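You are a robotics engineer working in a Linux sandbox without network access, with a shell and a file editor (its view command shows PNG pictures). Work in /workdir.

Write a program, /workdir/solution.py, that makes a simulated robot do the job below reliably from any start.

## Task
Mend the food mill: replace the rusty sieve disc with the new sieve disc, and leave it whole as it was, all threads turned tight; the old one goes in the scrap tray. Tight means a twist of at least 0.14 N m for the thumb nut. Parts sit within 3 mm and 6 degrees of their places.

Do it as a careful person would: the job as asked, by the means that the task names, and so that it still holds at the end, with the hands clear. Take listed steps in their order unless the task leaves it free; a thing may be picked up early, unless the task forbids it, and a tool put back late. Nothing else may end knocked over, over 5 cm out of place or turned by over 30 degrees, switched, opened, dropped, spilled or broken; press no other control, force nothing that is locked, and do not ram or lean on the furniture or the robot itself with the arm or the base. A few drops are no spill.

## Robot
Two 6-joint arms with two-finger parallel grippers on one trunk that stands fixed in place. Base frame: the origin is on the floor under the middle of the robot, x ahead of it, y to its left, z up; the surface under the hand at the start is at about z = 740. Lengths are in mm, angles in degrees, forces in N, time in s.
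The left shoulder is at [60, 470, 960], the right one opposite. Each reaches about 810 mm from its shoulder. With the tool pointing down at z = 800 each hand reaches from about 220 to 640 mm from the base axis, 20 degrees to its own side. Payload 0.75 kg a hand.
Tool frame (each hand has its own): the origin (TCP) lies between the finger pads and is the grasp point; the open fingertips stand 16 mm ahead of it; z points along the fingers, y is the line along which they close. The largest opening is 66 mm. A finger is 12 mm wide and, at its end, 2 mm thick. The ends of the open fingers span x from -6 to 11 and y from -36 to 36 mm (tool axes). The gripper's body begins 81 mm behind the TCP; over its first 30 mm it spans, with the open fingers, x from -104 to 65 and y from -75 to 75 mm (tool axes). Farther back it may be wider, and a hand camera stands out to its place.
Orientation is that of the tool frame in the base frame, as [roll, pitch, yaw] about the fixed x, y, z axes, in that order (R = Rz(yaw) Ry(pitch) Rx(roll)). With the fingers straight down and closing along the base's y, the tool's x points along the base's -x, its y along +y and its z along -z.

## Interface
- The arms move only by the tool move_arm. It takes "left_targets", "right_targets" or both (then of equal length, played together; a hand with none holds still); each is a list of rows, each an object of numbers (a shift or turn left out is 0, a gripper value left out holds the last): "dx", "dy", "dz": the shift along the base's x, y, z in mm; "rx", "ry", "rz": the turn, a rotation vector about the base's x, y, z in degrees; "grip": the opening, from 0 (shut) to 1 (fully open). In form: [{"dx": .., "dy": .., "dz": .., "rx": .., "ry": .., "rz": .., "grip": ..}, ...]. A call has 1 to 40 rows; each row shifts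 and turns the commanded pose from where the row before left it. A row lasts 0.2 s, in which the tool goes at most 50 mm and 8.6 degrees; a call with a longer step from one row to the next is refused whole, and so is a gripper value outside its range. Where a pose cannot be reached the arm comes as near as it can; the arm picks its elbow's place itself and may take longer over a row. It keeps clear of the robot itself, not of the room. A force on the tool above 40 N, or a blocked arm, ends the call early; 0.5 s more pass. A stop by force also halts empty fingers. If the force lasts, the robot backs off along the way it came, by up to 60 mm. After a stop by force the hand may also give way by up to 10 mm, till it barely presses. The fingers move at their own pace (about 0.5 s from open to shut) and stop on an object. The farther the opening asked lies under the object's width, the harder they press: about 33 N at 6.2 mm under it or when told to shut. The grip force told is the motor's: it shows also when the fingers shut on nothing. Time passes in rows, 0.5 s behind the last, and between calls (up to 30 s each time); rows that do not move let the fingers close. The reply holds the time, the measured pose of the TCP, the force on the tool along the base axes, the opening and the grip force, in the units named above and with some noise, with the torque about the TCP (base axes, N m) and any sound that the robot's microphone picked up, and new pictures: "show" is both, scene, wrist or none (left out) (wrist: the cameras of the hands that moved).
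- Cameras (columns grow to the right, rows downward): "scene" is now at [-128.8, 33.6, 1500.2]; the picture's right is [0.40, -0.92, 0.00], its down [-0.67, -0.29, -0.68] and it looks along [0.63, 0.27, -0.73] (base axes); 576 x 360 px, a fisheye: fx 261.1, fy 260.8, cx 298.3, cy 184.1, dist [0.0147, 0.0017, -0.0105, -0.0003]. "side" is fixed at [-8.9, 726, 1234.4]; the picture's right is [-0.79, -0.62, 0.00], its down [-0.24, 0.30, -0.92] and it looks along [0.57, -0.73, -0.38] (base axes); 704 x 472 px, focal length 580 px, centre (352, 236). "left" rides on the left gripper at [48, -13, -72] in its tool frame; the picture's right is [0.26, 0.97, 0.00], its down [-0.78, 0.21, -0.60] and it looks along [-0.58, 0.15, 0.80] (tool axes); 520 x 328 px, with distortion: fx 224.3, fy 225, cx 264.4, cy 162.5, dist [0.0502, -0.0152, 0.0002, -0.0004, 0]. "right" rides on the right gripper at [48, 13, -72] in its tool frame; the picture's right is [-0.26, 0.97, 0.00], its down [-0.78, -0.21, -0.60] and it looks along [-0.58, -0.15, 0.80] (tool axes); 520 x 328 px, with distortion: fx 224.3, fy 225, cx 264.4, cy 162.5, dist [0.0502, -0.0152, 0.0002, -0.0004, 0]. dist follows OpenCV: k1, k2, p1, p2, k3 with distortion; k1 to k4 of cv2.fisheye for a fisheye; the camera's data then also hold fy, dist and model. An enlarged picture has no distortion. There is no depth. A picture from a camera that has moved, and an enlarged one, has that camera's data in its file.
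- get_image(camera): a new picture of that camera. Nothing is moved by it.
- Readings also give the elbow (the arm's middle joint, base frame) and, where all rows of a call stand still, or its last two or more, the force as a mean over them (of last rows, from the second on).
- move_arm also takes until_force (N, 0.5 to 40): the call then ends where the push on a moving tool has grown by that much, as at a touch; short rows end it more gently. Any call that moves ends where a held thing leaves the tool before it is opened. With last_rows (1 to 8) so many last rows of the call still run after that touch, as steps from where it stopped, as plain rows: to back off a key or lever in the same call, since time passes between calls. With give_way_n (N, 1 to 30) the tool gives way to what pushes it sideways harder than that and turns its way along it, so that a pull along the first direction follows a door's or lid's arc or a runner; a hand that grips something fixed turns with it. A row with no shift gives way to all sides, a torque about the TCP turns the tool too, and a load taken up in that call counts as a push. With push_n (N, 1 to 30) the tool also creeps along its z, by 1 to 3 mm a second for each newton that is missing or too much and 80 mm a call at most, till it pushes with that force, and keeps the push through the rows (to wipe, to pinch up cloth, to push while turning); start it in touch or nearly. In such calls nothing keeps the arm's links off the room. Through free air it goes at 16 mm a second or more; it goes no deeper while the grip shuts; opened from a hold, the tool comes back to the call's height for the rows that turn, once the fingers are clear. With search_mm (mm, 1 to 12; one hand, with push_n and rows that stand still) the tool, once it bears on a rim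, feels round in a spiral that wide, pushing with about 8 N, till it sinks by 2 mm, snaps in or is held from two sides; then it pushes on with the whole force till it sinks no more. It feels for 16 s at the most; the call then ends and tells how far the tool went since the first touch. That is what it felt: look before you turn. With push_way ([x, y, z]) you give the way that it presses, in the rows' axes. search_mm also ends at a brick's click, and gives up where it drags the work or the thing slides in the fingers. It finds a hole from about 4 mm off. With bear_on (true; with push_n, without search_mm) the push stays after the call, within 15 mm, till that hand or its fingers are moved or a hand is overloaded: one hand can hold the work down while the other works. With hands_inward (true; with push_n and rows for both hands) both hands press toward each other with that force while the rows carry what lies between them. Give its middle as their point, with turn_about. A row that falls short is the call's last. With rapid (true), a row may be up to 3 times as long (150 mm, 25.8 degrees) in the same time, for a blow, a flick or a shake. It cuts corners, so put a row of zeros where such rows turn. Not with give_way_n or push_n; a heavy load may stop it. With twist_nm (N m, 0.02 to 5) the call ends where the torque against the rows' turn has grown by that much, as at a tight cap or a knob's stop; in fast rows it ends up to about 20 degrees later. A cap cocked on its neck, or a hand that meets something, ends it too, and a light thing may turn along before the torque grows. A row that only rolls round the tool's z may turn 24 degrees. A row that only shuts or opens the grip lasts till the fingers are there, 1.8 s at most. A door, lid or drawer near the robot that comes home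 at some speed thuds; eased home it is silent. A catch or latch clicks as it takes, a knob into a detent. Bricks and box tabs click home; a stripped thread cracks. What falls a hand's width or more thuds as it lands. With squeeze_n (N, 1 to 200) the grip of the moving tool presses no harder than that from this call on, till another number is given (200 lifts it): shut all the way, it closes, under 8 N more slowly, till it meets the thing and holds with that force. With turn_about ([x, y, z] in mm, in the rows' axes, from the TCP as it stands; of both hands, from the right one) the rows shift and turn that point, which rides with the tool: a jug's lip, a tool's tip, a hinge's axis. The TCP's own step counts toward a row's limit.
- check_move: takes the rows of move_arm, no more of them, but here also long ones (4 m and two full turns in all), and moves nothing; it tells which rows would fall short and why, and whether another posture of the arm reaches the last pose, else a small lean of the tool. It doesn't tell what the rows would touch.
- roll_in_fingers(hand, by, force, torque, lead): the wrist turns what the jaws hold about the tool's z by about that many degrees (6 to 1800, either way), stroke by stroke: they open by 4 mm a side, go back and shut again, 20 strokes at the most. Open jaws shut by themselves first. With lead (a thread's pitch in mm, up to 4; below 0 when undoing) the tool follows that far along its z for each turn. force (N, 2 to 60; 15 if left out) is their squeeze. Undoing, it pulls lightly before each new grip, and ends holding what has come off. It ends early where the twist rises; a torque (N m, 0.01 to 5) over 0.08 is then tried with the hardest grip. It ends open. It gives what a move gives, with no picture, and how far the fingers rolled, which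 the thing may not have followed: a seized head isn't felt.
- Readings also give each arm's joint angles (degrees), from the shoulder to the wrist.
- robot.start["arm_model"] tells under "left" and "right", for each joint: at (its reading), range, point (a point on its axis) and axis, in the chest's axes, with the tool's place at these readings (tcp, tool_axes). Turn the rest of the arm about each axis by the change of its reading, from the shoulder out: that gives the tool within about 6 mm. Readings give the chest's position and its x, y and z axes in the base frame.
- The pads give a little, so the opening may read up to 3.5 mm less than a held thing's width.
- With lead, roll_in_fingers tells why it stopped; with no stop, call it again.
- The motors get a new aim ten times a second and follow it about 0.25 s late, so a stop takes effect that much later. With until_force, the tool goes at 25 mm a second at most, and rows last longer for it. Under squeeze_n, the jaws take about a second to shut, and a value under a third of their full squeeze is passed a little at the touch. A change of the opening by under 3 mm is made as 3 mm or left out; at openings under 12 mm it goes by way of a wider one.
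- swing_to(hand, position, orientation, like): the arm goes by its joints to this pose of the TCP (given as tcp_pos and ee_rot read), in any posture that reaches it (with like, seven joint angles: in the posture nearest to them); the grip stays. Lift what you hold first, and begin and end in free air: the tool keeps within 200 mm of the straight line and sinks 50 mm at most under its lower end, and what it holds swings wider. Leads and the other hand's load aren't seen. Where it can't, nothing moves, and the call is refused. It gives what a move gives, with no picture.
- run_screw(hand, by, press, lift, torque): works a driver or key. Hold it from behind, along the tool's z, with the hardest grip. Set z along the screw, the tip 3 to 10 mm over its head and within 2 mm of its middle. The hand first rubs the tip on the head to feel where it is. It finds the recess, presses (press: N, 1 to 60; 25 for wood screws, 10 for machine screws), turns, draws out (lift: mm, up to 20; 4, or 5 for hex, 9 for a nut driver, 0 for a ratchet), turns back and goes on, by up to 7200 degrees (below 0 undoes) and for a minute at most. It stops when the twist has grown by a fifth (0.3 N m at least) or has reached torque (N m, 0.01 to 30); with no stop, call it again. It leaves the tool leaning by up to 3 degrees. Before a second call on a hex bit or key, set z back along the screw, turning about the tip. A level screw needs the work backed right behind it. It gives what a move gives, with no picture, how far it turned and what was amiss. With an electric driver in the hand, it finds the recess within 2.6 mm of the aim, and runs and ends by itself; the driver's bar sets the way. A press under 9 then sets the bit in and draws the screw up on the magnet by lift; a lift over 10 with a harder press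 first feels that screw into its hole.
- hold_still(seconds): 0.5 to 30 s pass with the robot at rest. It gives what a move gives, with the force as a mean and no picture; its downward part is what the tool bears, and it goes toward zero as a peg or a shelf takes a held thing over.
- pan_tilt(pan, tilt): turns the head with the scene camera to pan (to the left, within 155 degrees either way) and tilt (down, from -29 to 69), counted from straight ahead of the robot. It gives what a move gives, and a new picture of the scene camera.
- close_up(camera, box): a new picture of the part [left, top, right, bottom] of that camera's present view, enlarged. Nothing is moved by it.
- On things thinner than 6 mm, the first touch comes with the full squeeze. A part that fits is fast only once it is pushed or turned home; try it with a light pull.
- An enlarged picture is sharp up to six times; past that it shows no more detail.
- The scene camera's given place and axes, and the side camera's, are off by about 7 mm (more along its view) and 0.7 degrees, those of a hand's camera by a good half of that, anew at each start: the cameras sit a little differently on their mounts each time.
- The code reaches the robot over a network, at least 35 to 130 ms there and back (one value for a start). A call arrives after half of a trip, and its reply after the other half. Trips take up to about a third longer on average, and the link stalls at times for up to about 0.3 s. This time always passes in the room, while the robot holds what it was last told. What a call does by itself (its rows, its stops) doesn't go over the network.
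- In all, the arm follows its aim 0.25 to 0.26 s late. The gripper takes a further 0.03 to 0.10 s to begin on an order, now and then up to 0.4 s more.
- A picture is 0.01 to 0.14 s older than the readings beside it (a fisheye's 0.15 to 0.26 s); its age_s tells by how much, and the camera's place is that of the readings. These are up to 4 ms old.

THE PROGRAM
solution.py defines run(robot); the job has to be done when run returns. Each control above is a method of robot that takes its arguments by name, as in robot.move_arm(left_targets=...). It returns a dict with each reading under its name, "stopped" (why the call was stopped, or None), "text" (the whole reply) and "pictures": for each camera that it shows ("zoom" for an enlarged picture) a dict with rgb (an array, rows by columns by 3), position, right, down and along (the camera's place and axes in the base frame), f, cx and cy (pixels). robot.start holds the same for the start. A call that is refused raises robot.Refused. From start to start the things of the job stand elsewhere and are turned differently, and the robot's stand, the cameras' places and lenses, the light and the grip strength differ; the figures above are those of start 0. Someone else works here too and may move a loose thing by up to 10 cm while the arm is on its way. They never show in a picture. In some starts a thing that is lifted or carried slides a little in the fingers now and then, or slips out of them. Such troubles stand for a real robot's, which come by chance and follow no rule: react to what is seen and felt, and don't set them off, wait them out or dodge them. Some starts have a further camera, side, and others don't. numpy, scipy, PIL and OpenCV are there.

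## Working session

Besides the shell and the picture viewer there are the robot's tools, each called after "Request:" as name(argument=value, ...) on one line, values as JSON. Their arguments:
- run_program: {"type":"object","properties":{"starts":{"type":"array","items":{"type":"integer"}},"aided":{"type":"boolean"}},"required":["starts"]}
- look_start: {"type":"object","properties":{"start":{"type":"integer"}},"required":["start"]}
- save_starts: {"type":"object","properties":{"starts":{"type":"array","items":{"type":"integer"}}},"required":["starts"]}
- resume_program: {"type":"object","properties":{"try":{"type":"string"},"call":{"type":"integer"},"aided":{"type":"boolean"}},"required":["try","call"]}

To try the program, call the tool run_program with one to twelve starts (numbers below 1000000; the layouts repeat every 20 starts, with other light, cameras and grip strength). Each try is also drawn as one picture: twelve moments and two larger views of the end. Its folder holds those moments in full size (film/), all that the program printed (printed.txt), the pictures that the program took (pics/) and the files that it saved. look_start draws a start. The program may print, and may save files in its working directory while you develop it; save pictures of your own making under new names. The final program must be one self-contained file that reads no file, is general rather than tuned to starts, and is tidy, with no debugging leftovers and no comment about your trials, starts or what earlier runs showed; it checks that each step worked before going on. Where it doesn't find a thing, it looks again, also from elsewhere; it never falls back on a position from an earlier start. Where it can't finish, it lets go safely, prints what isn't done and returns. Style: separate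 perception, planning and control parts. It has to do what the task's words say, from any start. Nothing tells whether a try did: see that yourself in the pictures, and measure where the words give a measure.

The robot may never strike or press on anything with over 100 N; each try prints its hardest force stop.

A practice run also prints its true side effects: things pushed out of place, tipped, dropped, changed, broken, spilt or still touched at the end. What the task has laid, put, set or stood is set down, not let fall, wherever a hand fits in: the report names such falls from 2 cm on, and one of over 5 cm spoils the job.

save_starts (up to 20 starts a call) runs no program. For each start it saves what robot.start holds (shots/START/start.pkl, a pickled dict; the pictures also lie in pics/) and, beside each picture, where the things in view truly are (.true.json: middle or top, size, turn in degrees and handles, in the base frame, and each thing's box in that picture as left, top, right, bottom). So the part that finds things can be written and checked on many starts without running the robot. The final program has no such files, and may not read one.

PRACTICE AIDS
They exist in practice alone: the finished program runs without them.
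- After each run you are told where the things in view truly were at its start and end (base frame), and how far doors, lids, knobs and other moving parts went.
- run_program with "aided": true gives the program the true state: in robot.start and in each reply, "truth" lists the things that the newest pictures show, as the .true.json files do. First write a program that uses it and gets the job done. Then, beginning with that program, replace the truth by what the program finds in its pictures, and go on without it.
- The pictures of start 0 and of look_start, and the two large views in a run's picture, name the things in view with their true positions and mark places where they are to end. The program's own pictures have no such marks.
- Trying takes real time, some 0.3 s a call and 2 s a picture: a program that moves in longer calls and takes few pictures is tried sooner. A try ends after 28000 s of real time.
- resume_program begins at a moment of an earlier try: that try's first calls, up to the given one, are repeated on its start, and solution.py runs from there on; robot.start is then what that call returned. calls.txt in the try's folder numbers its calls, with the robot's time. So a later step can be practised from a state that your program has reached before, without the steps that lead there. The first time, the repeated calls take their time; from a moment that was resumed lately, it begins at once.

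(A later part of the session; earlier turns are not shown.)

```bash
cd /workdir && cat src/c_view.py src/d_fit.py
```

```text
# =============================================================================
# Perception: pictures and the calibration of the arms on the bench's grain
# =============================================================================

class View:
    """A picture with its lens and its pose (x right, y down, z along)."""

    def __init__(self, picture):
        self.rgb = np.asarray(picture["rgb"])
        self.height, self.width = self.rgb.shape[:2]
        self.focal = np.array([picture["f"], picture.get("fy", picture["f"])], float)
        self.centre = np.array([picture["cx"], picture["cy"]], float) - 0.5
        self.model = picture.get("model")
        self.dist = np.asarray(picture.get("dist", np.zeros(5)), float)
        self.pose = self.read_pose = picture_pose(picture)
        self.side = self.q = self.tensor = None
        self.hands = []             # the bodies of the robot that may hide something

    @property
    def eye(self):
        return self.pose[:3, 3]

    def project(self, points):
        """Pixels of points; those far off the line of sight land outside the picture."""
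        local = carry(inverse(self.pose), points)
        depth = local[..., 2]
        ahead = depth > 0.4 * np.linalg.norm(local, axis=-1)
        flat = local[..., :2] / np.where(ahead, depth, 1.0)[..., None]
        r2 = (flat ** 2).sum(-1)
        k = self.dist
        if self.model == "fisheye":
            r = np.sqrt(r2) + 1e-9
            a = np.arctan(r)
            gain = a * (1 + k[0] * a ** 2 + k[1] * a ** 4 + k[2] * a ** 6 + k[3] * a ** 8) / r
            flat = flat * gain[..., None]
        elif k.any():
            x, y = flat[..., 0], flat[..., 1]
            gain = 1 + k[0] * r2 + k[1] * r2 ** 2 + k[4] * r2 ** 3
            flat = np.stack([x * gain + 2 * k[2] * x * y + k[3] * (r2 + 2 * x * x),
                             y * gain + 2 * k[3] * x * y + k[2] * (r2 + 2 * y * y)], -1)
        return np.where(ahead[..., None], flat * self.focal + self.centre, -1e4)

    def inside(self, pixels, margin=0):
        return ((pixels >= margin) & (pixels <= np.array([self.width, self.height]) - 1 - margin)).all(-1)

    def scale(self, points):
        """Pixels per mm at these points."""
        return self.focal[0] / np.maximum((points - self.eye) @ self.pose[:3, 2], 1.0)


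def sample(image, pixels, smooth=True):
    """The image's values at an array of pixels with two leading axes."""
    pixels = pixels.astype(np.float32)
    return cv2.remap(image, pixels[..., 0], pixels[..., 1],
                     cv2.INTER_LINEAR if smooth else cv2.INTER_NEAREST)


def colour_mask(view, colour):
    """The pixels that show bare wood, or that could show a thing of this colour."""
    levels = np.log(cv2.GaussianBlur(view.rgb, (0, 0), 0.8).astype(np.float32) + 4)
    redness, yellowness = levels[..., 0] - levels[..., 1], levels[..., 1] - levels[..., 2]
    dark = levels.max(2) < np.log(50)
    wood = (yellowness > 0.25) & (yellowness > 0.9 * redness) & (redness > 0.05) & ~dark
    return {"wood": wood, "any": ~wood, "steel": ~wood & (redness < 0.4) & ~dark,
            "red": redness > 0.85, "rust": ~wood & (redness > 0.2), "black": (levels.max(2) < np.log(85)) & (redness < 0.3)}[colour]


class Grain:
    """The bench's grain in one view, laid flat on a grid."""

    STEP = 1.5
    XS, YS = np.arange(180, 800, STEP), np.arange(-720, 720, STEP)
    GRID = np.stack([*np.meshgrid(XS, YS), np.full((len(YS), len(XS)), BENCH)], -1)
    HALF = 16

    def __init__(self, view):
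        self.pose = view.pose
        wood = cv2.morphologyEx(colour_mask(view, "wood").astype(np.uint8), cv2.MORPH_CLOSE, np.ones((3, 3)))
        wood = cv2.erode(wood, np.ones((7, 7), np.uint8), borderValue=0)
        pixels = view.project(self.GRID)
        slant = np.linalg.norm(self.GRID - view.eye, axis=-1) / (view.eye[2] - BENCH)
        pixels[np.sqrt(slant) / view.scale(self.GRID) > 3.0] = -99
        self.mask = sample(wood, pixels, smooth=False).astype(np.float32)
        grey = sample(np.log(view.rgb.astype(np.float32).mean(2) + 10), pixels) * self.mask
        fine, coarse = (cv2.GaussianBlur(grey, (0, 0), s) / (cv2.GaussianBlur(self.mask, (0, 0), s) + 1e-6)
                        for s in (0.9, 4))
        self.detail = (fine - coarse) * self.mask
        self.whole = cv2.blur(self.mask, (2 * self.HALF + 1,) * 2) > 0.97

    def matches(self, other, reach):
        """Patches seen in both: their rays in either camera and a 2 x 2 weight."""
        half, rim, rows = self.HALF, self.HALF + reach, []
        both = (self.whole & other.whole)[rim:-rim:22, rim:-rim:22]
        for i, j in np.argwhere(both) * 22 + rim:
            score = cv2.matchTemplate(other.detail[i - rim:i + rim + 1, j - rim:j + rim + 1],
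                                      self.detail[i - half:i + half + 1, j - half:j + half + 1],
                                      cv2.TM_CCOEFF_NORMED)
            _, peak, _, (x, y) = cv2.minMaxLoc(score)
            if peak < 0.6 or min(x, y) < 1 or max(x, y) > 2 * reach - 1:
                continue
            n = score[y - 1:y + 2, x - 1:x + 2]
            skew = (n[0, 2] + n[2, 0] - n[2, 2] - n[0, 0]) / 4
            bend = np.array([[2 * peak - n[1, 2] - n[1, 0], skew], [skew, 2 * peak - n[2, 1] - n[0, 1]]])
            sharpness, ways = np.linalg.eigh(bend)
            if sharpness[0] < 0.005:
                continue
            fine = np.linalg.solve(bend, [(n[1, 2] - n[1, 0]) / 2, (n[2, 1] - n[0, 1]) / 2])
            if np.abs(fine).max() < 1.2:
                shift = np.r_[(np.array([x, y]) - reach + fine) * self.STEP, 0]
                rows.append(np.r_[self.GRID[i, j], self.GRID[i, j] + shift,
                                  (ways * np.sqrt(sharpness / 0.2)).T.ravel()])
        if len(rows) < 8:
            return np.empty((0, 10))
        rows = np.array(rows)
        _, agree = cv2.findHomography(rows[:, 0:2].copy(), rows[:, 3:5].copy(), cv2.RANSAC, 2.0)
        if agree is None or agree.sum() < 8:
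            return np.empty((0, 10))
        rows = rows[agree[:, 0] > 0]
        return np.c_[carry(inverse(self.pose), rows[:, 0:3]), carry(inverse(other.pose), rows[:, 3:6]),
                     rows[:, 6:]]


def match_views(views, reach):
    """Grain matches of each view with those that overlap it most, led by both views' indices."""
    grains = [Grain(view) for view in views]
    cover = np.array([grain.whole[::8, ::8].ravel() for grain in grains], np.float32)
    overlap = cover @ cover.T
    np.fill_diagonal(overlap, 0)
    sides = np.array([view.side for view in views])
    pairs = set()
    for i, view in enumerate(views):
        for group, count in ((sides == view.side, 6), (sides != view.side, 2)):
            best = np.argsort(-overlap[i] * group)[:count]
            pairs |= {(min(i, j), max(i, j)) for j in best if group[j] and overlap[i, j] > 40}
    found = [(pair, grains[pair[0]].matches(grains[pair[1]], reach)) for pair in sorted(pairs)]
    return np.vstack([np.empty((0, 12))] + [np.c_[np.tile(pair, (len(m), 1)), m] for pair, m in found])


def grain_equations(matches, cameras, scale):
    """Normal equations of the grain matches for a shift and turn of each camera, and the gaps."""
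    spots, slopes, heights = [], [], 0
    index = matches[:, :2].astype(int)
    for column, rays in ((0, matches[:, 2:5]), (1, matches[:, 5:8])):
        t = cameras[index[:, column]]
        rays = np.einsum("nij,nj->ni", t[:, :3, :3], rays)
        height = t[:, 2, 3] - BENCH
        rays *= (-height / rays[:, 2])[:, None]
        flatten = np.concatenate([np.tile(np.eye(2), (len(rays), 1, 1)),
                                  -rays[:, :2, None] / rays[:, 2:, None]], 2)
        spots.append(t[:, :2, 3] + rays[:, :2])
        slopes.append(np.concatenate([flatten, -np.radians(flatten @ cross_matrix(rays))], 2))
        heights = heights + height
    weights = matches[:, 8:].reshape(-1, 2, 2) * (600 / heights)[:, None, None]
    gaps = np.einsum("nij,nj->ni", weights, spots[0] - spots[1])
    slopes = weights @ np.concatenate([slopes[0], -slopes[1]], 2)
    trust = 0.3 / (scale ** 2 + (gaps ** 2).sum(1))
    normal, pull = np.zeros((6 * len(cameras),) * 2), np.zeros(6 * len(cameras))
    for pair in np.unique(index, axis=0):
        rows = (index == pair).all(1)
        columns = (6 * pair[:, None] + np.arange(6)).ravel()
        normal[np.ix_(columns, columns)] += np.einsum("n,nij,nik->jk", trust[rows], slopes[rows], slopes[rows])
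        pull[columns] += np.einsum("n,nij,ni->j", trust[rows], slopes[rows], gaps[rows])
    return normal, pull, gaps


def calibrate(chains, views):
    """Fits both arms' errors so that all hand pictures agree about the bench's grain.

    Gives the typical disagreement that is left, in mm.
    """
    sides = list(chains)
    for side in sides:
        chains[side].learn_read_mount([view for view in views if view.side == side])
    spread = np.tile(Chain.SPREAD, (2, 1))
    spread[0, [0, 6, 7]] = 1e-3         # the first arm fixes where the frame lies on the bench
    count = spread.size
    spread = np.r_[spread.ravel(), np.tile([0.15, 0.15, 0.15, 0.04, 0.04, 0.04], len(views))]

    def cameras(x):
        errors = dict(zip(sides, x[:count].reshape(2, -1)))
        return np.array([displaced(chains[v.side].true_camera(v.q, v.read_pose, errors[v.side]), noise)
                         for v, noise in zip(views, x[count:].reshape(-1, 6))])

    x = np.r_[np.concatenate([chains[side].errors for side in sides]), np.zeros(6 * len(views))]
    for reach, scale in ((28, 3.0), (12, 1.0), (4, 0.4)):
        for view, camera in zip(views, cameras(x)):
            view.pose = camera
        matches = match_views(views, reach)
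        if len(matches) < 200:
            return np.inf
        here = cameras(x)
        effects = [np.concatenate([difference(*pair) for pair in zip(here, cameras(x + 0.01 * e))]) / 0.01
                   for e in np.eye(len(x))[:count]]
        effects = np.c_[np.array(effects).T, np.eye(6 * len(views))]
        for _ in range(5):
            normal, pull, gaps = grain_equations(matches, cameras(x), scale)
            x = x - np.linalg.solve(effects.T @ normal @ effects + np.diag(spread ** -2),
                                    effects.T @ pull + x / spread ** 2)
    for side, errors in zip(sides, x[:count].reshape(2, -1)):
        chains[side].errors = errors
    x[count:] = 0
    for view, camera in zip(views, cameras(x)):
        view.pose = camera
    return np.median(np.abs(grain_equations(matches, cameras(x), scale)[2]))


# =============================================================================
# Perception: fitting shapes to the edges in pictures
# =============================================================================

def freedom(shift, yaw=0.0, height=0.0, lean=0.0):
    """The steps (rows of shift and turn) by which a thing may lie off a guess."""
    steps = np.diag([shift, shift, height, lean, lean, yaw]).astype(float)
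    return steps[steps.any(1)]


def slips(part, tool):
    """The steps by which a part may have slid between the pads."""
    x, y, z = tool[:3, :3].T
    turns = np.array([12 * y, 2 * x, 10 * part.pose[:3, 2]])[:3 if part.period else 2]
    swings = np.radians(np.cross(turns, -part.grip * part.pose[:3, 2]))
    return np.vstack([np.c_[[6 * x, y, 6 * z], np.zeros((3, 3))], np.c_[swings, turns]])


def edge_tensor(view):
    """For each pixel, the products of the colour gradients: xx, xy and yy."""
    if view.tensor is None:
        levels = cv2.GaussianBlur(np.log(view.rgb.astype(np.float32) + 20), (0, 0), 0.9)
        levels -= 0.4 * levels.mean(2, keepdims=True)
        x, y = (cv2.Sobel(levels, cv2.CV_32F, *order) / 8 for order in ((1, 0), (0, 1)))
        view.tensor = np.dstack([(x * x).sum(2), (x * y).sum(2), (y * y).sum(2)])
    return view.tensor


def seen_edges(shape, at, view, others):
    """The shape's edge points that a view shows, as Shape.edges gives them, in base axes."""
    points, across, along, lengths = shape.edges(carry(inverse(at), view.eye))
    points, across, along = carry(at, points), across @ at[:3, :3].T, along @ at[:3, :3].T
    seen = view.inside(view.project(points), 2) & (lengths > 0.1)
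    covers = [(other, place, -0.1) for other, place in others] + [(*body, 0.5) for body in view.hands]
    for other, place, margin in covers:
        back = inverse(place)
        seen[seen] = ~other.hides(carry(back, view.eye), carry(back, points[seen]), margin)
    return points[seen], across[seen], along[seen], lengths[seen]


def edge_peaks(view, points, across, along, reach, count):
    """The strongest edges of a picture that run like the model's: their offsets in mm, and strengths."""
    pixels = view.project(points)
    stride, tangent = (10 * (view.project(points + 0.1 * way) - pixels) for way in (across, along))
    tangent = unit(tangent)
    step = 0.7 / np.median(np.linalg.norm(stride, axis=1))
    offsets = np.arange(-int(reach / step) - 3, int(reach / step) + 4) * step
    lines = pixels[:, None] + offsets[:, None] * stride[:, None]
    xx, xy, yy = sum(sample(edge_tensor(view), lines + k * tangent[:, None])
                     for k in (-1.5, 0, 1.5)).transpose(2, 0, 1) / 3
    tx, ty = tangent[:, :1], tangent[:, 1:]
    askew = np.maximum(xx * tx * tx + 2 * xy * tx * ty + yy * ty * ty, 0)
    level = np.sqrt(np.maximum(xx + yy - askew, 0))
    before, here, after = level[:, :-2], level[:, 1:-1], level[:, 2:]
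    clear = np.maximum(level - 1.3 * np.sqrt(askew), 0)[:, 1:-1] * ((here > before) & (here >= after))
    best = np.argsort(-clear, 1)[:, :count]
    places = offsets[1:-1] + step * 0.5 * (after - before) / np.maximum(2 * here - before - after, 1e-9)
    places, clear = (np.take_along_axis(values, best, 1) for values in (places, clear))
    places, clear = (np.pad(values, ((0, 0), (0, count - best.shape[1]))) for values in (places, clear))
    return np.where(clear > 0, places, 0), clear / (clear + 0.025)


class Match:
    """A shape's edges at one pose, with the pictures' edges near each."""

    def __init__(self, shape, at, views, steps, others, reach=None):
        slopes, blur, weights, offsets, strengths = ([] for _ in range(5))
        for view in views:
            points, across, along, lengths = seen_edges(shape, at, view, others)
            if len(points) < 5:
                continue
            slopes.append(np.c_[across, np.radians(np.cross(points - at[:3, 3], across))] @ steps.T)
            far = reach or np.percentile(np.linalg.norm(slopes[-1], axis=1), 90) + 1
            blur.append(np.hypot(0.35, 0.6 / view.scale(points)))
            weights.append(lengths / blur[-1] ** 2)
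            found = edge_peaks(view, points, across, along, far, 4 if reach else 12)
            offsets.append(found[0])
            strengths.append(found[1])
        self.empty = not slopes
        if slopes:
            self.slopes, self.blur, self.weights, self.offsets, self.strengths = (
                np.concatenate(values) for values in (slopes, blur, weights, offsets, strengths))
            self.weights *= 24 / (self.weights @ self.blur ** 2)

    def nearness(self, moves, blur):
        """How well each peak lies on its model edge after these moves, and the gaps."""
        gaps = self.offsets - moves[..., None]
        return self.strengths * np.exp(-0.5 * (gaps / blur[:, None]) ** 2), gaps

    def support(self, amounts):
        """The share of the edges that the pictures confirm."""
        return self.nearness(amounts @ self.slopes.T, self.blur)[0].max(-1) @ self.weights / self.weights.sum()

    def improve(self, amounts, blur, taken=0.0):
        """One step toward the peaks, for rows of amounts of the free steps beyond those taken."""
        nearness, gaps = self.nearness(amounts @ self.slopes.T, np.hypot(self.blur, blur))
        nearness *= self.strengths
        gaps = (nearness ** 2 * gaps).sum(-1) / ((nearness ** 2).sum(-1) + 1e-12)
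        weighed = (nearness.max(-1) * self.weights)[..., None] * self.slopes
        normal = weighed.transpose(0, 2, 1) @ self.slopes + 2 * np.eye(self.slopes.shape[1])
        pull = (weighed * gaps[..., None]).sum(1) - 2 * (amounts + taken)
        return amounts + np.linalg.solve(normal, pull[..., None])[..., 0]

    def guesses(self, count):
        """The most promising amounts of the free steps, from a search over all their range."""
        sizes = np.sqrt(self.weights @ self.slopes ** 2 / self.weights.sum())
        blur = 0.4
        while np.prod(2 * np.round(sizes / blur / 1.5) + 1) > 12000:
            blur *= 1.15
        ranges = [np.linspace(-1, 1, 2 * n + 1) * min(n, 1) for n in np.round(sizes / blur / 1.5).astype(int)]
        grid = np.stack(np.meshgrid(*ranges), -1).reshape(-1, len(sizes))
        half = int(np.abs(self.offsets).max() / blur * 2) + 4
        table = self.nearness(np.arange(-half, half + 1)[:, None] * blur / 2, np.hypot(self.blur, blur))[0].max(-1)
        table = (table - table.mean(0)).astype(np.float32)
        columns = np.arange(len(self.weights))
        scores = np.concatenate([
            table[np.clip(np.rint(part @ self.slopes.T * (2 / blur)).astype(int) + half, 0, 2 * half), columns]
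            @ self.weights for part in np.array_split(grid, len(grid) // 500 + 1)])
        found = grid[np.argsort(-scores)[:40]]
        for share in (1, 1, 0.5, 0.5, 0, 0, 0):
            found = self.improve(found, share * blur)
        chosen = []
        for amounts in found[np.argsort(-self.support(found))]:
            if all(np.linalg.norm((amounts - other) * sizes) > 1.0 for other in chosen):
                chosen.append(amounts)
        return chosen[:count]


def fit(shape, guess, views, steps, others=(), tries=2):
    """The pose near a guess at which a shape fits the pictures best, and its support."""
    match = Match(shape, guess, views, steps, others)
    best = guess, 0.0
    for taken in [] if match.empty else match.guesses(tries):
        at, support = displaced(guess, taken @ steps), 0.0
        for blur in (0.5, 0.0):
            near = Match(shape, at, views, steps, others, reach=2.5)
            if near.empty:
                break
            amounts = np.zeros((1, len(steps)))
            for _ in range(6):
                amounts = near.improve(amounts, blur, taken)
            taken = taken + amounts[0]
            at, support = displaced(at, amounts[0] @ steps), near.support(amounts)[0]
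        if support > best[1]:
            best = at, support
    return best


def scan(thing, views, rests, spots, spacing, count):
    """The poses, of all rests at all spots, at which a thing's outline best frames its colour."""
    masks = [cv2.GaussianBlur(colour_mask(view, thing.colour).astype(np.float32), (0, 0),
                              0.4 * spacing * view.scale(spots.mean(0))) for view in views]
    tiles = np.unique(spots[:, :2] // 160, axis=0, return_inverse=True)[1].ravel()
    found = []
    for tile in (spots[tiles == index] for index in range(tiles.max() + 1)):
        middle = tile.mean(0)
        for rest in rests:
            at, core = shifted(rest, middle), carry(rest, (0, 0, 0.45 * thing.height)) + tile[None]
            likely = tile[sum(sample(mask, view.project(core))[0] for view, mask in zip(views, masks)) > 0.15]
            if not len(likely):
                continue
            scores = np.zeros(len(likely))
            for view, mask in zip(views, masks):
                eye = carry(inverse(at), view.eye)
                points, across, _, lengths = thing.shape.edges(eye)
                outer = ~thing.shape.hides(eye, eye + 2 * (points + 0.7 * spacing * across - eye))
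                sums = np.cumsum(lengths * outer)
                picks = np.searchsorted(sums, (np.arange(48) + 0.5) / 48 * sums[-1])
                for sign in (1, -1):
                    probes = carry(at, points[picks] - sign * 0.7 * spacing * across[picks])
                    pixels = view.project(probes + (likely - middle)[:, None])
                    scores += sign * sample(mask, pixels).mean(1) / len(views)
            found.append((scores.max(), shifted(rest, likely[scores.argmax()])))
    found.sort(key=lambda entry: -entry[0])
    chosen = []
    for score, at in found:
        if score > max(0.15, 0.5 * found[0][0]) and len(chosen) < count and not any(
                alike(thing, at, other, 3 * spacing, 20) for other in chosen):
            chosen.append(at)
    return chosen


def alike(thing, first, second, shift, angle):
    """Whether two poses of a thing differ by less than this, its symmetry aside."""
    between = inverse(first) @ second
    twist = abs(wrap(yaw_of(between), thing.period)) if thing.period else 0.0
    return np.linalg.norm(between[:3, 3]) < shift and max(lean_of(between), twist) < angle


def grid(low, high, spacing, height=BENCH):
    xs, ys = (np.arange(a, b + 1e-6, spacing) for a, b in zip(low[:2], high[:2]))
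    return np.stack(np.meshgrid(xs, ys, [height]), -1).reshape(-1, 3)


def rests_of(thing):
    """The ways in which a thing can lie on the bench, as poses at the origin; upright first."""
    corners = thing.shape.corners
    hulls = [ConvexHull(solid.corners) for solid in thing.shape.solids]
    centre = np.average([hull.points.mean(0) for hull in hulls], axis=0, weights=[hull.volume for hull in hulls])
    hull, rests = ConvexHull(corners), [np.eye(4)]
    for plane in hull.equations:
        face = corners[np.abs(corners @ plane[:3] + plane[3]) < 0.8]
        rotation = Rotation.align_vectors([-UP], [plane[:3]])[0].as_matrix()
        rim = cv2.convexHull((face @ rotation.T)[:, :2].astype(np.float32))
        stable = cv2.pointPolygonTest(rim, tuple((rotation @ centre)[:2]), True) > -1
        if stable and not any(same_rest(thing, rotation[2], rest[2, :3]) for rest in rests):
            rests.append(pose(-plane[3] * UP, rotation))
    return rests


def same_rest(thing, first, second):
    """Whether two ways up, in a thing's frame, are about the same but for its symmetry."""
    twist = azimuth_of(first) - azimuth_of(second)
    return first @ turn((0, 0, twist - (wrap(twist, thing.period) if thing.period else 0))) @ second > np.cos(0.3)


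class Scene:
    """What is known of the things on the bench."""

    def __init__(self):
        self.bowl = Thing("food mill", bowl_shape(), "any", 360)
        self.tray = Thing("scrap tray", tray_shape(), "steel", 90)
        self.leaflet = Thing("leaflet", leaflet_shape(), "steel", 360)
        self.old = Thing("rusty disc", disc_shape(), "rust", 0, seat=33, grip=20.5, width=20.2)
        self.new = Thing("new disc", disc_shape(), "steel", 0, seat=33, grip=20.5, width=20.2)
        self.paddle = Thing("paddle", paddle_shape(), "steel", 120, seat=37, grip=78, width=18.2, bore=22.7)
        self.bridge = Thing("bridge", bridge_shape(), "any", 180, seat=92, grip=16.5, width=31.9,
                            passes=(125, 103))
        self.crank = Thing("crank", crank_shape(), "red", 360, seat=125, grip=15.5, width=23.6)
        self.nut = Thing("thumb nut", nut_shape(), "black", 0, seat=146, grip=12, width=29.9, rest=6,
                         passes=(TIP,))
        self.parts = [self.old, self.new, self.paddle, self.bridge, self.crank, self.nut]
        self.things = [self.bowl, self.tray, self.leaflet, *self.parts]

    def placed(self, *left_out):
        return [thing.placed for thing in self.things if thing.pose is not None and thing not in left_out]

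    def seat(self, part):
        return self.bowl.pose @ upright(0, 0, part.seat, part.yaw_in_mill)

    def carried_by(self, thing):
        return [part for part in self.parts if part.in_mill and thing is self.bowl]

    def covered(self, thing, at):
        """Whether the head could take the mill or the leaflet for a thing at this pose."""
        eye, middle = np.array([-130.0, 0.0, 1500.0]), carry(at, thing.shape.corners.mean(0))
        return any(other.shape.hides(carry(inverse(other.pose), eye), carry(inverse(other.pose), [middle]), 3)[0]
                   for other in (self.bowl, self.leaflet) if other is not thing and other.pose is not None)

    def put(self, thing, at):
        """Takes a thing to be at a pose; the mill takes its parts along."""
        for part in self.carried_by(thing):
            part.pose = at @ inverse(thing.pose) @ part.pose
        thing.pose = at

    def refit(self, thing, views, steps, least=0.33):
        """Fits a thing anew, round its known pose; False if the pictures don't confirm it."""
        at, support = fit(thing.shape, thing.pose, views, steps, self.placed(thing))
        if support >= least:
            self.put(thing, at)
        return support >= least

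    def anchor(self, view):
        """Shifts a view so that it sees the mill just where that is known to be."""
        steps = np.c_[3 * view.pose[:3, :2].T, np.zeros((2, 3))]
        at, support = fit(*self.bowl.placed, [view], steps, self.placed(self.bowl), tries=1)
        if support > 0.4:
            view.pose = shifted(view.pose, (self.bowl.pose - at)[:3, 3])

    def off_seat(self, part):
        """A part's shift across the spindle, its height over its seat, its lean and its twist."""
        between = inverse(self.seat(part)) @ part.pose
        twist = wrap(yaw_of(between), part.period) if part.period else 0.0
        return np.linalg.norm(between[:2, 3]), between[2, 3], lean_of(between), twist
```

```bash
cd /workdir && cat src/e_plan.py
```

```text
# =============================================================================
# Planning: grasps, places, viewpoints and routes
# =============================================================================

PAD = np.array([1.0, 0.0, 10.0])    # where the pads take a hub, in the tool frame
TILT = 26.0                         # the hand leans by this, so that the spindle passes its palm
SPARE = 14.0                        # how much wider than a hub the fingers open
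HOVER = 45.0                        # the hand waits this far over a grasp
WORKTOP = (238, -600), (680, 600)   # corners of the part of the bench where things may be put


class Space:
    """The room that some bodies leave, over the bench."""

    def __init__(self, bodies):
        self.points = np.vstack([np.empty((0, 3))] + [carry(at, shape.skin) for shape, at in bodies])

    def room(self, bodies, most=20.0, floor=BENCH):
        """The least gap round some further bodies, as far as it matters."""
        least = most
        for shape, at in bodies:
            least = min(least, carry(at, shape.corners)[:, 2].min() - floor)
            local = carry(inverse(at), self.points)
            local = local[((local > shape.corners.min(0) - most) & (local < shape.corners.max(0) + most)).all(1)]
            if len(local):
                least = min(least, -max(solid.depth(local).max() for solid in shape.solids))
        return least


def ease(chain, *tools):
    """How comfortably an arm reaches all these poses; negative where it doesn't."""
    least = np.inf
    for tool in tools:
        q = chain.posture(tool)
        room = chain.room(q)
        if room < 3:
            return -1.0
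        least = min(least, min(room, 25) * (1 - abs(q[3]) / 250 - abs(q[5]) / 600))
    return least


def grasp_of(part, azimuth, tilt, height=None):
    """The tool's pose in a part's frame, when it holds the hub."""
    return pose((0, 0, part.grip if height is None else height), hand_axes(azimuth, tilt)) @ pose(-PAD)


def alike_poses(part, at):
    """The poses in which a part looks the same as in this one."""
    return [at @ upright(0, 0, 0, yaw) for yaw in range(0, 360, part.period or 10)]


def lift_for(part):
    """How far over its seat a part is clear of the spindle."""
    return TIP - part.seat + 12


def worth(chain, space, part, at, grasp, lift):
    """How good it is to take or leave a part at a pose with a grasp; negative if it won't do."""
    tool = at @ grasp
    if tool[2, 2] > -0.3:
        return -1.0
    comfort = ease(chain, tool, raised(tool, lift))
    if comfort < 0:
        return -1.0
    hands = [hand_at(raised(tool, height), part.width + SPARE) for height in (0, 20, 45)]
    room = min(space.room(hand, 10, BENCH - 3) for hand in hands)
    own = Space([(part.shape, at)]).room(hands[0], 4, 0)
    return comfort + room + own if room > 2 and own > 0.5 else -1.0


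def best_seat(chain, space, scene, part, grasp):
    """The worth of seating a part with a grasp, and the pose for it."""
    return max(((worth(chain, space, part, at, grasp, lift_for(part)), at)
                for at in alike_poses(part, scene.seat(part))), key=lambda option: option[0])


def grasps_for(chain, space, part, at, lift):
    """The grasps that take an upright part at a pose, with their worth, best first."""
    grasps = [grasp_of(part, azimuth, TILT) for azimuth in range(0, 360, 10)]
    options = [(worth(chain, space, part, at, grasp, lift), grasp) for grasp in grasps]
    return sorted((option for option in options if option[0] > 0), key=lambda option: -option[0])


def grasp_for_seat(chain, space, scene, part, at):
    """The best grasp that takes a part at a pose and also seats it, or None."""
    options = grasps_for(chain, space, part, at, HOVER)
    if part.period:
        options = [(min(value, best_seat(chain, space, scene, part, grasp)[0]), grasp) for value, grasp in options]
    value, grasp = max(options, key=lambda option: option[0], default=(-1, None))
    return grasp if value > 0 else None


def places_for(chain, scene, space, part, grasp, near):
    """Upright poses on the bench at which a held part can be left, those near a point first."""
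    spots = grid(*WORKTOP, 20)
    reach = np.linalg.norm((spots - chain.shoulder)[:, :2], axis=1)
    cost = np.linalg.norm((spots - near)[:, :2], axis=1) + 0.8 * np.abs(reach - 420)
    for thing in scene.things:
        if thing.pose is not None and thing is not part:
            low = carry(thing.pose, thing.shape.skin[::4])
            gaps = np.linalg.norm(spots[:, None, :2] - low[:, :2], axis=2).min(1)
            gaps[np.linalg.norm((spots - thing.pose[:3, 3])[:, :2], axis=1) < 80] = 0
            cost += np.where(gaps < 40, np.inf, 3 * np.maximum(min(part.radius, 55) + 55 - gaps, 0))
    options = [(cost[i] + 0.7 * abs(swerve), i, swerve) for i in np.flatnonzero((reach < 680) & np.isfinite(cost))
               for swerve in (0, 30, -30, 60, -60, 90, -90)]
    for _, i, swerve in sorted(options):
        at = upright(*spots[i], azimuth_of(spots[i] - chain.shoulder) + swerve - azimuth_of(grasp[:3, 2]))
        outline = carry(at, part.shape.corners)[:, :2]
        if ((outline >= WORKTOP[0]) & (outline <= WORKTOP[1])).all() and (
                space.room([(part.shape, at)], 30, 0) > 18 and worth(chain, space, part, at, grasp, HOVER) > 16):
            yield at


def viewpoints(chain, space, point, distance, elevations):
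    """Postures from which an arm's camera sees a point: (comfort, azimuth of the view, joints)."""
    mount = chain.mount()
    sight = mount[:3, :3] @ unit(np.array([0, -0.25, 1]))
    radial, found = azimuth_of(point - chain.shoulder), []
    for elevation in elevations:
        for azimuth in radial + np.arange(-105, 106, 15):
            for roll in (0, 35, -35):
                axes = hand_axes(azimuth, 67 - elevation, roll)
                tool = pose(point - axes @ (distance * sight + mount[:3, 3]), axes)
                comfort = ease(chain, tool)
                if comfort > 4 and space.room(hand_at(tool, OPEN), 25) > 20:
                    found.append((comfort - abs(roll) / 10, azimuth_of(axes @ sight), chain.posture(tool)))
    return found


def sweep(start, goal):
    """Joint readings along the even way between two postures."""
    count = int((np.abs(goal - start) / (3.5, 3.5, 4, 7, 7, 7.5)).max()) + 1
    return [start + (goal - start) * i / count for i in range(1, count + 1)]


def rise(chain, q, height):
    """Joint readings from a posture straight up to a height, or as far as the arm can."""
    tool, path = chain.true_pose(q), [q]
    for lift in np.linspace(0, height - tool[2, 3], max(int((height - tool[2, 3]) / 25) + 2, 0))[1:]:
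        q = chain.true_joints(raised(tool, lift), q) if lift > 0 else None
        if chain.room(q) < 1:
            break
        path.append(q)
    return path


def route(chain, space, bodies, start, goal):
    """Joint readings that lead a hand's bodies (a function of its pose) clear to a posture."""
    def room(q):
        return space.room(bodies(chain.true_pose(q)), 16)
    needed = min(15, room(start) - 1, room(goal) - 1)
    for folded in (False, True):
        for height in (0, 830, 880, 930, 980, 1040, 1100):
            up, down = rise(chain, start, height), rise(chain, goal, height)[::-1]
            stops = [up[-1], *([np.r_[q[0], 5, 70, 0, 85, q[5]] for q in (start, goal)] if folded else []), down[0]]
            path = up[1:] + [q for a, b in zip(stops, stops[1:]) for q in sweep(a, b)] + down[1:]
            if all(room(q) >= needed for q in path):
                return path
    raise Trouble("there is no clear way for the arm")


def stroke_range(chain, nut):
    """How an arm can best turn the nut: the hand's tilt, and its azimuths as a run of tens."""
    for tilt in (0, 8, 16, 24):
        runs, last = [[]], None
        for azimuth in range(-360, 361, 10):
            tool = stroke_pose(nut, azimuth, tilt)
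            q = chain.posture(raised(tool, 12))
            fine = chain.room(q) > 3 and chain.room(chain.posture(tool)) > 3
            if not fine or (last is not None and np.abs(q - last).max() > 25):
                runs.append([])
            if fine:
                runs[-1].append(azimuth)
            last = q if fine else None
        run = max(runs, key=len)
        if len(run) >= 9:
            spare = max(len(run) - 31, 0) // 2
            return tilt, run[spare:len(run) - spare]
    return None, []


def stroke_pose(nut, azimuth, tilt):
    """The tool's pose for turning the nut."""
    return pose(nut[:3, 3] + (9.5 + tilt / 10) * UP, hand_axes(azimuth, tilt)) @ pose((0, 0, -PAD[2]))


def resting_posture(chain):
    """Where an arm waits, out of the way and out of the head's sight."""
    return chain.posture(pose((300, 430 * np.sign(chain.shoulder[1]), 1050), hand_axes(0, 0)))


def calibration_postures(chain, space):
    """Postures that show the bench from many sides, with each joint at many angles."""
    side = np.sign(chain.shoulder[1])
    for x, y, z, azimuth, tilt, roll in [
            (330, 380, 1000, 40, 0, 0), (400, 430, 930, -20, 20, -70), (300, 330, 920, 100, 22, 110),
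            (430, 300, 1040, 40, 25, 130), (380, 200, 1000, 80, 25, 100), (300, 160, 1060, -60, 15, -10),
            (400, 80, 1010, 60, 15, 0), (330, 30, 1000, 40, 25, -130), (420, 150, 1060, -10, 25, -160),
            (400, 280, 950, -60, 28, -130), (440, 380, 960, 40, 25, 140), (290, 250, 1080, 210, 20, -170)]:
        tools = [pose((x, side * y, z + more), hand_axes(-side * azimuth, tilt, -side * roll)) for more in (0, 40)]
        for tool in tools:
            if chain.room(chain.posture(tool)) > 3 and space.room(hand_at(tool, OPEN), 40) > 35:
                yield chain.posture(tool)
                break
```

```bash
cd /workdir && cat src/f_arm.py src/g_team.py
```

```text
# =============================================================================
# Control: the arms
# =============================================================================

class Dropped(Trouble):
    """A held part has left the fingers."""


class Arm:
    """Drives one arm to true poses, making up for the sag and friction of its joints."""

    SAG = np.array([0, 1.45, 0.5, 2.5, 2.5, 0])                 # for a lever of 500 mm
    FRICTION = np.array([0.14, 0.2, 0.37, 0.1, 0.22, 0.18])     # how far a joint trails its aim
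    LOADED_FRICTION = np.array([0, 1.0, 0, 0, 0, 0])            # more for a lever of 500 mm
    LEARNING = np.array([0, 0.4, 0.1, 0, 0.05, 0])
    NOISE = np.array([0.02, 0.03, 0.04, 0.08, 0.08, 0.1])       # errors not worth a move

    def __init__(self, robot, side):
        self.robot, self.side = robot, side
        self.chain = Chain(robot.start, side)
        self.load = self.grasp = None       # the part that it holds, and the tool's pose on it
        self.take(robot.start)
        self.aim = self.q.copy()            # the joints of the commanded pose
        self.bias = np.zeros(6)             # added to the aim while the hand presses
        self.trim = np.zeros(6)             # the sag that the model leaves unexplained
        self.focus = np.zeros(3)            # the point, in the tool frame, that has to be exact

    def take(self, reply):
        """Takes the readings from a reply."""
        side = self.side
        self.reply = reply
        self.opening = reply[side + "_width"]
        self.force = np.array(reply[side + "_force"])
        self.torque = np.array(reply[side + "_wrist_torque"])
        read = pose(reply[side + "_tcp_pos"],
                    Rotation.from_euler("xyz", reply[side + "_ee_rot"], degrees=True).as_matrix())
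        self.q = self.chain.fused(np.array(reply[side + "_joint angles"])[Chain.JOINTS], read)
        if self.load:
            self.load.pose = self.tool @ inverse(self.grasp)
        return reply

    @property
    def tool(self):
        return self.chain.true_pose(self.q)

    @property
    def camera(self):
        return self.tool @ self.chain.mount()

    def bodies(self, tool):
        """The shapes and poses of the hand and its load, were the tool at this pose."""
        return hand_at(tool, self.opening) + ([(self.load.shape, tool @ inverse(self.grasp))] if self.load else [])

    def spine(self, q):
        """Points from the elbow to the fingers."""
        tool, points, _ = self.chain.forward(q)
        wrist = carry(tool, (0, 0, -200))
        return np.vstack([np.linspace(points[2], wrist, 8), np.linspace(wrist, tool[:3, 3], 6)])

    def swing(self, q):
        """Lets the robot go to a posture, which makes its commanded pose known."""
        read = self.chain.read_pose(q)
        angles = Rotation.from_matrix(read[:3, :3]).as_euler("xyz", degrees=True)
        self.take(self.robot.swing_to(hand=self.side, position=read[:3, 3].tolist(),
                                      orientation=angles.tolist(), like=np.insert(q, 2, 0).tolist()))
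        self.aim = q.copy()

    def send(self, rows, **options):
        """Plays rows; False if the robot stopped them and set its aim where it stood."""
        for first in range(0, len(rows), 40):
            self.take(self.robot.move_arm(**{self.side + "_targets": rows[first:first + 40]}, **options))
            if self.reply["stopped"]:
                self.aim = self.q.copy()
            if self.load and (self.opening < self.load.width - 5 or "left" in str(self.reply["stopped"])):
                part, self.load = self.load, None
                raise Dropped(part)
            if self.reply["stopped"]:
                return False
        return True

    def rows_to(self, aim):
        """Rows that bring the commanded pose to these joints."""
        step = difference(self.chain.read_pose(self.aim), self.chain.read_pose(aim))
        rolls = np.abs(aim - self.aim)[:5].max() < 0.01
        count = int(max(np.linalg.norm(step[:3]) / 48, np.linalg.norm(step[3:]) / (23.5 if rolls else 8.4))) + 1
        self.aim = aim
        return [dict(zip(("dx", "dy", "dz", "rx", "ry", "rz"), map(float, step / count)))] * count

    def aim_for(self, q, way=0.0):
        """The aim that brings the joints to q from the given ways, or rests them there."""
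        tool, points, axes = self.chain.forward(q)
        lever = -np.cross(axes, carry(tool, (0, 0, -120)) - points)[:, 2] / 500
        lead = way * (self.FRICTION + self.LOADED_FRICTION * np.abs(lever))
        return q - self.SAG * lever - self.trim + self.bias + lead

    def follow(self, path, free=True, **options):
        """Moves through a list of joint readings; False if the robot stopped on the way."""
        rows, last = [], self.q
        for q in path:
            way = np.clip((q - last) * len(path) / self.NOISE, -1, 1).astype(int)
            if not rows and len(path) > 1:
                rows += self.rows_to(self.aim_for(last, way))
            rows += self.rows_to(self.aim_for(q, way))
            last = q
        rows += [{}] * 3 + self.rows_to(self.aim_for(last))
        if not self.send(rows, **options):
            return False
        if free:
            self.trim += self.LEARNING * np.abs(way) * np.clip(self.q - last, -0.8, 0.8)
        return True

    def line(self, target, step):
        """Joint readings along the straight way to a true pose."""
        start, path, q = self.tool, [], self.q
        way = difference(start, target)
        count = int(max(np.linalg.norm(way[:3]) / step, np.linalg.norm(way[3:]) / min(7, step / 2))) + 1
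        for i in range(1, count + 1):
            q = self.chain.true_joints(displaced(start, way * i / count), q)
            if q is None:
                raise Trouble(f"the {self.side} arm can't reach its goal")
            path.append(q)
        return path

    def error(self, target):
        """Shift of the focus and turn of the tool that are left to a true pose."""
        focus = pose(self.focus)
        return difference(self.tool @ focus, target @ focus)

    def correction(self, target, weights):
        """Joint readings for a pose nearby, using as few joints as will do."""
        tool, jacobian = self.chain.jacobian(self.q)
        jacobian[:3] += np.radians(np.cross(jacobian[3:].T, tool[:3, :3] @ self.focus)).T
        reluctance = np.diag([0.3, 2.0, 0.3, 0.2, 0.2, 0.1])
        terms = np.vstack([weights[:, None] * jacobian, reluctance])
        wanted = np.r_[weights * self.error(target), np.zeros(6)]
        step = np.linalg.lstsq(terms, wanted, rcond=None)[0]
        if abs(step[1]) < 0.15:
            terms[:, 1] = 0
            step = np.linalg.lstsq(terms, wanted, rcond=None)[0]
        return self.q + step

    def settle(self, target, across=0.6, height=1.5, angle=0.7, tries=6):
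        """Corrects the pose until it is on the target; gives the error in parts of what is allowed."""
        weights = 0.4 / np.array([across, across, height, angle, angle, angle])
        for attempt in range(tries + 1):
            error = self.error(target)
            left = max(np.linalg.norm(error[:2]) / across, abs(error[2]) / height, np.linalg.norm(error[3:]) / angle)
            if left < 1 or attempt == tries:
                break
            self.follow([self.correction(target, weights)])
        return left

    def slide(self, target, step=25.0, **within):
        """Goes straight to a true pose."""
        self.follow(self.line(target, step))
        return self.settle(target, **within)

    def lower(self, target, past=8.0, step=7.0):
        """Goes down to a pose, and past it, until something bears; gives the height that is left."""
        above = -self.error(target)[2]
        while True:
            height = max(above - step, -past)
            self.follow(self.line(raised(target, height), step + 5), free=False)
            before, above = above, -self.error(target)[2]
            if before - above < 1.0 or (height == -past and above < 3 - past):
                break
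        self.relax()
        return above

    def relax(self):
        self.bias = np.zeros(6)
        self.send(self.rows_to(self.aim_for(self.q)))

    def press(self, force):
        """Bears down on what it holds, until the bias is taken away."""
        start = self.q
        down = self.chain.true_joints(raised(self.tool, -1.0), start) - start
        for _ in range(5):
            self.bias = self.bias + down * np.clip(force - self.force[2], 2, 5)
            self.send(self.rows_to(self.aim_for(start)) + [{}] * 2)
            if self.force[2] > force - 1:
                break
        self.bias = self.bias + self.aim - self.aim_for(self.q)

    def grip(self, opening, squeeze=200):
        self.send([{"grip": float(np.clip(opening / OPEN, 0, 1))}], squeeze_n=squeeze)
        return self.opening

    def look(self, points=None, margin=0.0):
        """A picture from the hand's camera, enlarged round the points if there are any."""
        if points is None:
            reply = self.robot.get_image(camera=self.side)
            view = View(reply["pictures"][self.side])
        else:
            lens = View(self.robot.start["pictures"][self.side])
            lens.pose = self.camera
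            reply = self.robot.close_up(camera=self.side, box=box_round(lens, points, margin))
            view = View(reply["pictures"]["zoom"])
        view.side, view.q = self.side, self.q
        view.pose = self.chain.true_camera(self.q, view.read_pose)
        view.hands = hand_at(view.pose @ inverse(self.chain.mount()), self.opening)[:2]
        return view


def box_round(lens, points, margin):
    """The part of a camera's view that holds the points, with a margin in mm."""
    points = np.asarray(points, float).reshape(-1, 3)
    pixels = lens.project(points) + 0.5
    seen = pixels[:, 0] > -5e3
    size = np.array([lens.width, lens.height], float)
    if not seen.any():
        return [0.0, 0.0, *size.tolist()]
    rim = margin * lens.scale(points[seen]).max()
    low = np.clip(pixels[seen].min(0) - rim, 0, size)
    high = np.clip(pixels[seen].max(0) + rim, 0, size)
    half = np.maximum((high - low) / 2, size / 12)
    middle = np.clip((low + high) / 2, half, size - half)
    return np.r_[middle - half, middle + half].round(1).tolist()


class Team:
    """Both arms, and their ways round the things and round each other."""

    def __init__(self, robot, scene):
        self.scene = scene
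        self.arms = [Arm(robot, "right"), Arm(robot, "left")]

    def other(self, arm):
        return self.arms[arm is self.arms[0]]

    def nearest_first(self, point):
        return sorted(self.arms, key=lambda arm: np.linalg.norm(arm.chain.shoulder - point))

    def things(self, *left_out):
        """The room that the things on the bench leave."""
        return Space(self.scene.placed(*left_out, *(arm.load for arm in self.arms)))

    def gap(self, arm, q):
        """How near an arm in a posture would be to the other one."""
        other = self.other(arm)
        return np.linalg.norm(arm.spine(q)[:, None] - other.spine(other.q), axis=2).min()

    def travel(self, arm, q):
        """Brings an arm to a posture; the other one makes way if it has to."""
        if q is None:
            raise Trouble(f"the {arm.side} arm can't reach its goal")
        other = self.other(arm)
        if min(self.gap(arm, between) for between in sweep(arm.q, q)) < 170:
            self.go(other, resting_posture(other.chain))
        self.go(arm, q)

    def go(self, arm, q):
        other = self.other(arm)
        space = Space(self.scene.placed(arm.load, other.load) + other.bodies(other.tool))
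        if not arm.follow(route(arm.chain, space, arm.bodies, arm.q, q)):
            raise Trouble(f"the {arm.side} arm was stopped on its way")

    def rest(self):
        for arm in self.arms:
            if np.abs(arm.q - resting_posture(arm.chain)).max() > 3:
                self.go(arm, resting_posture(arm.chain))
```

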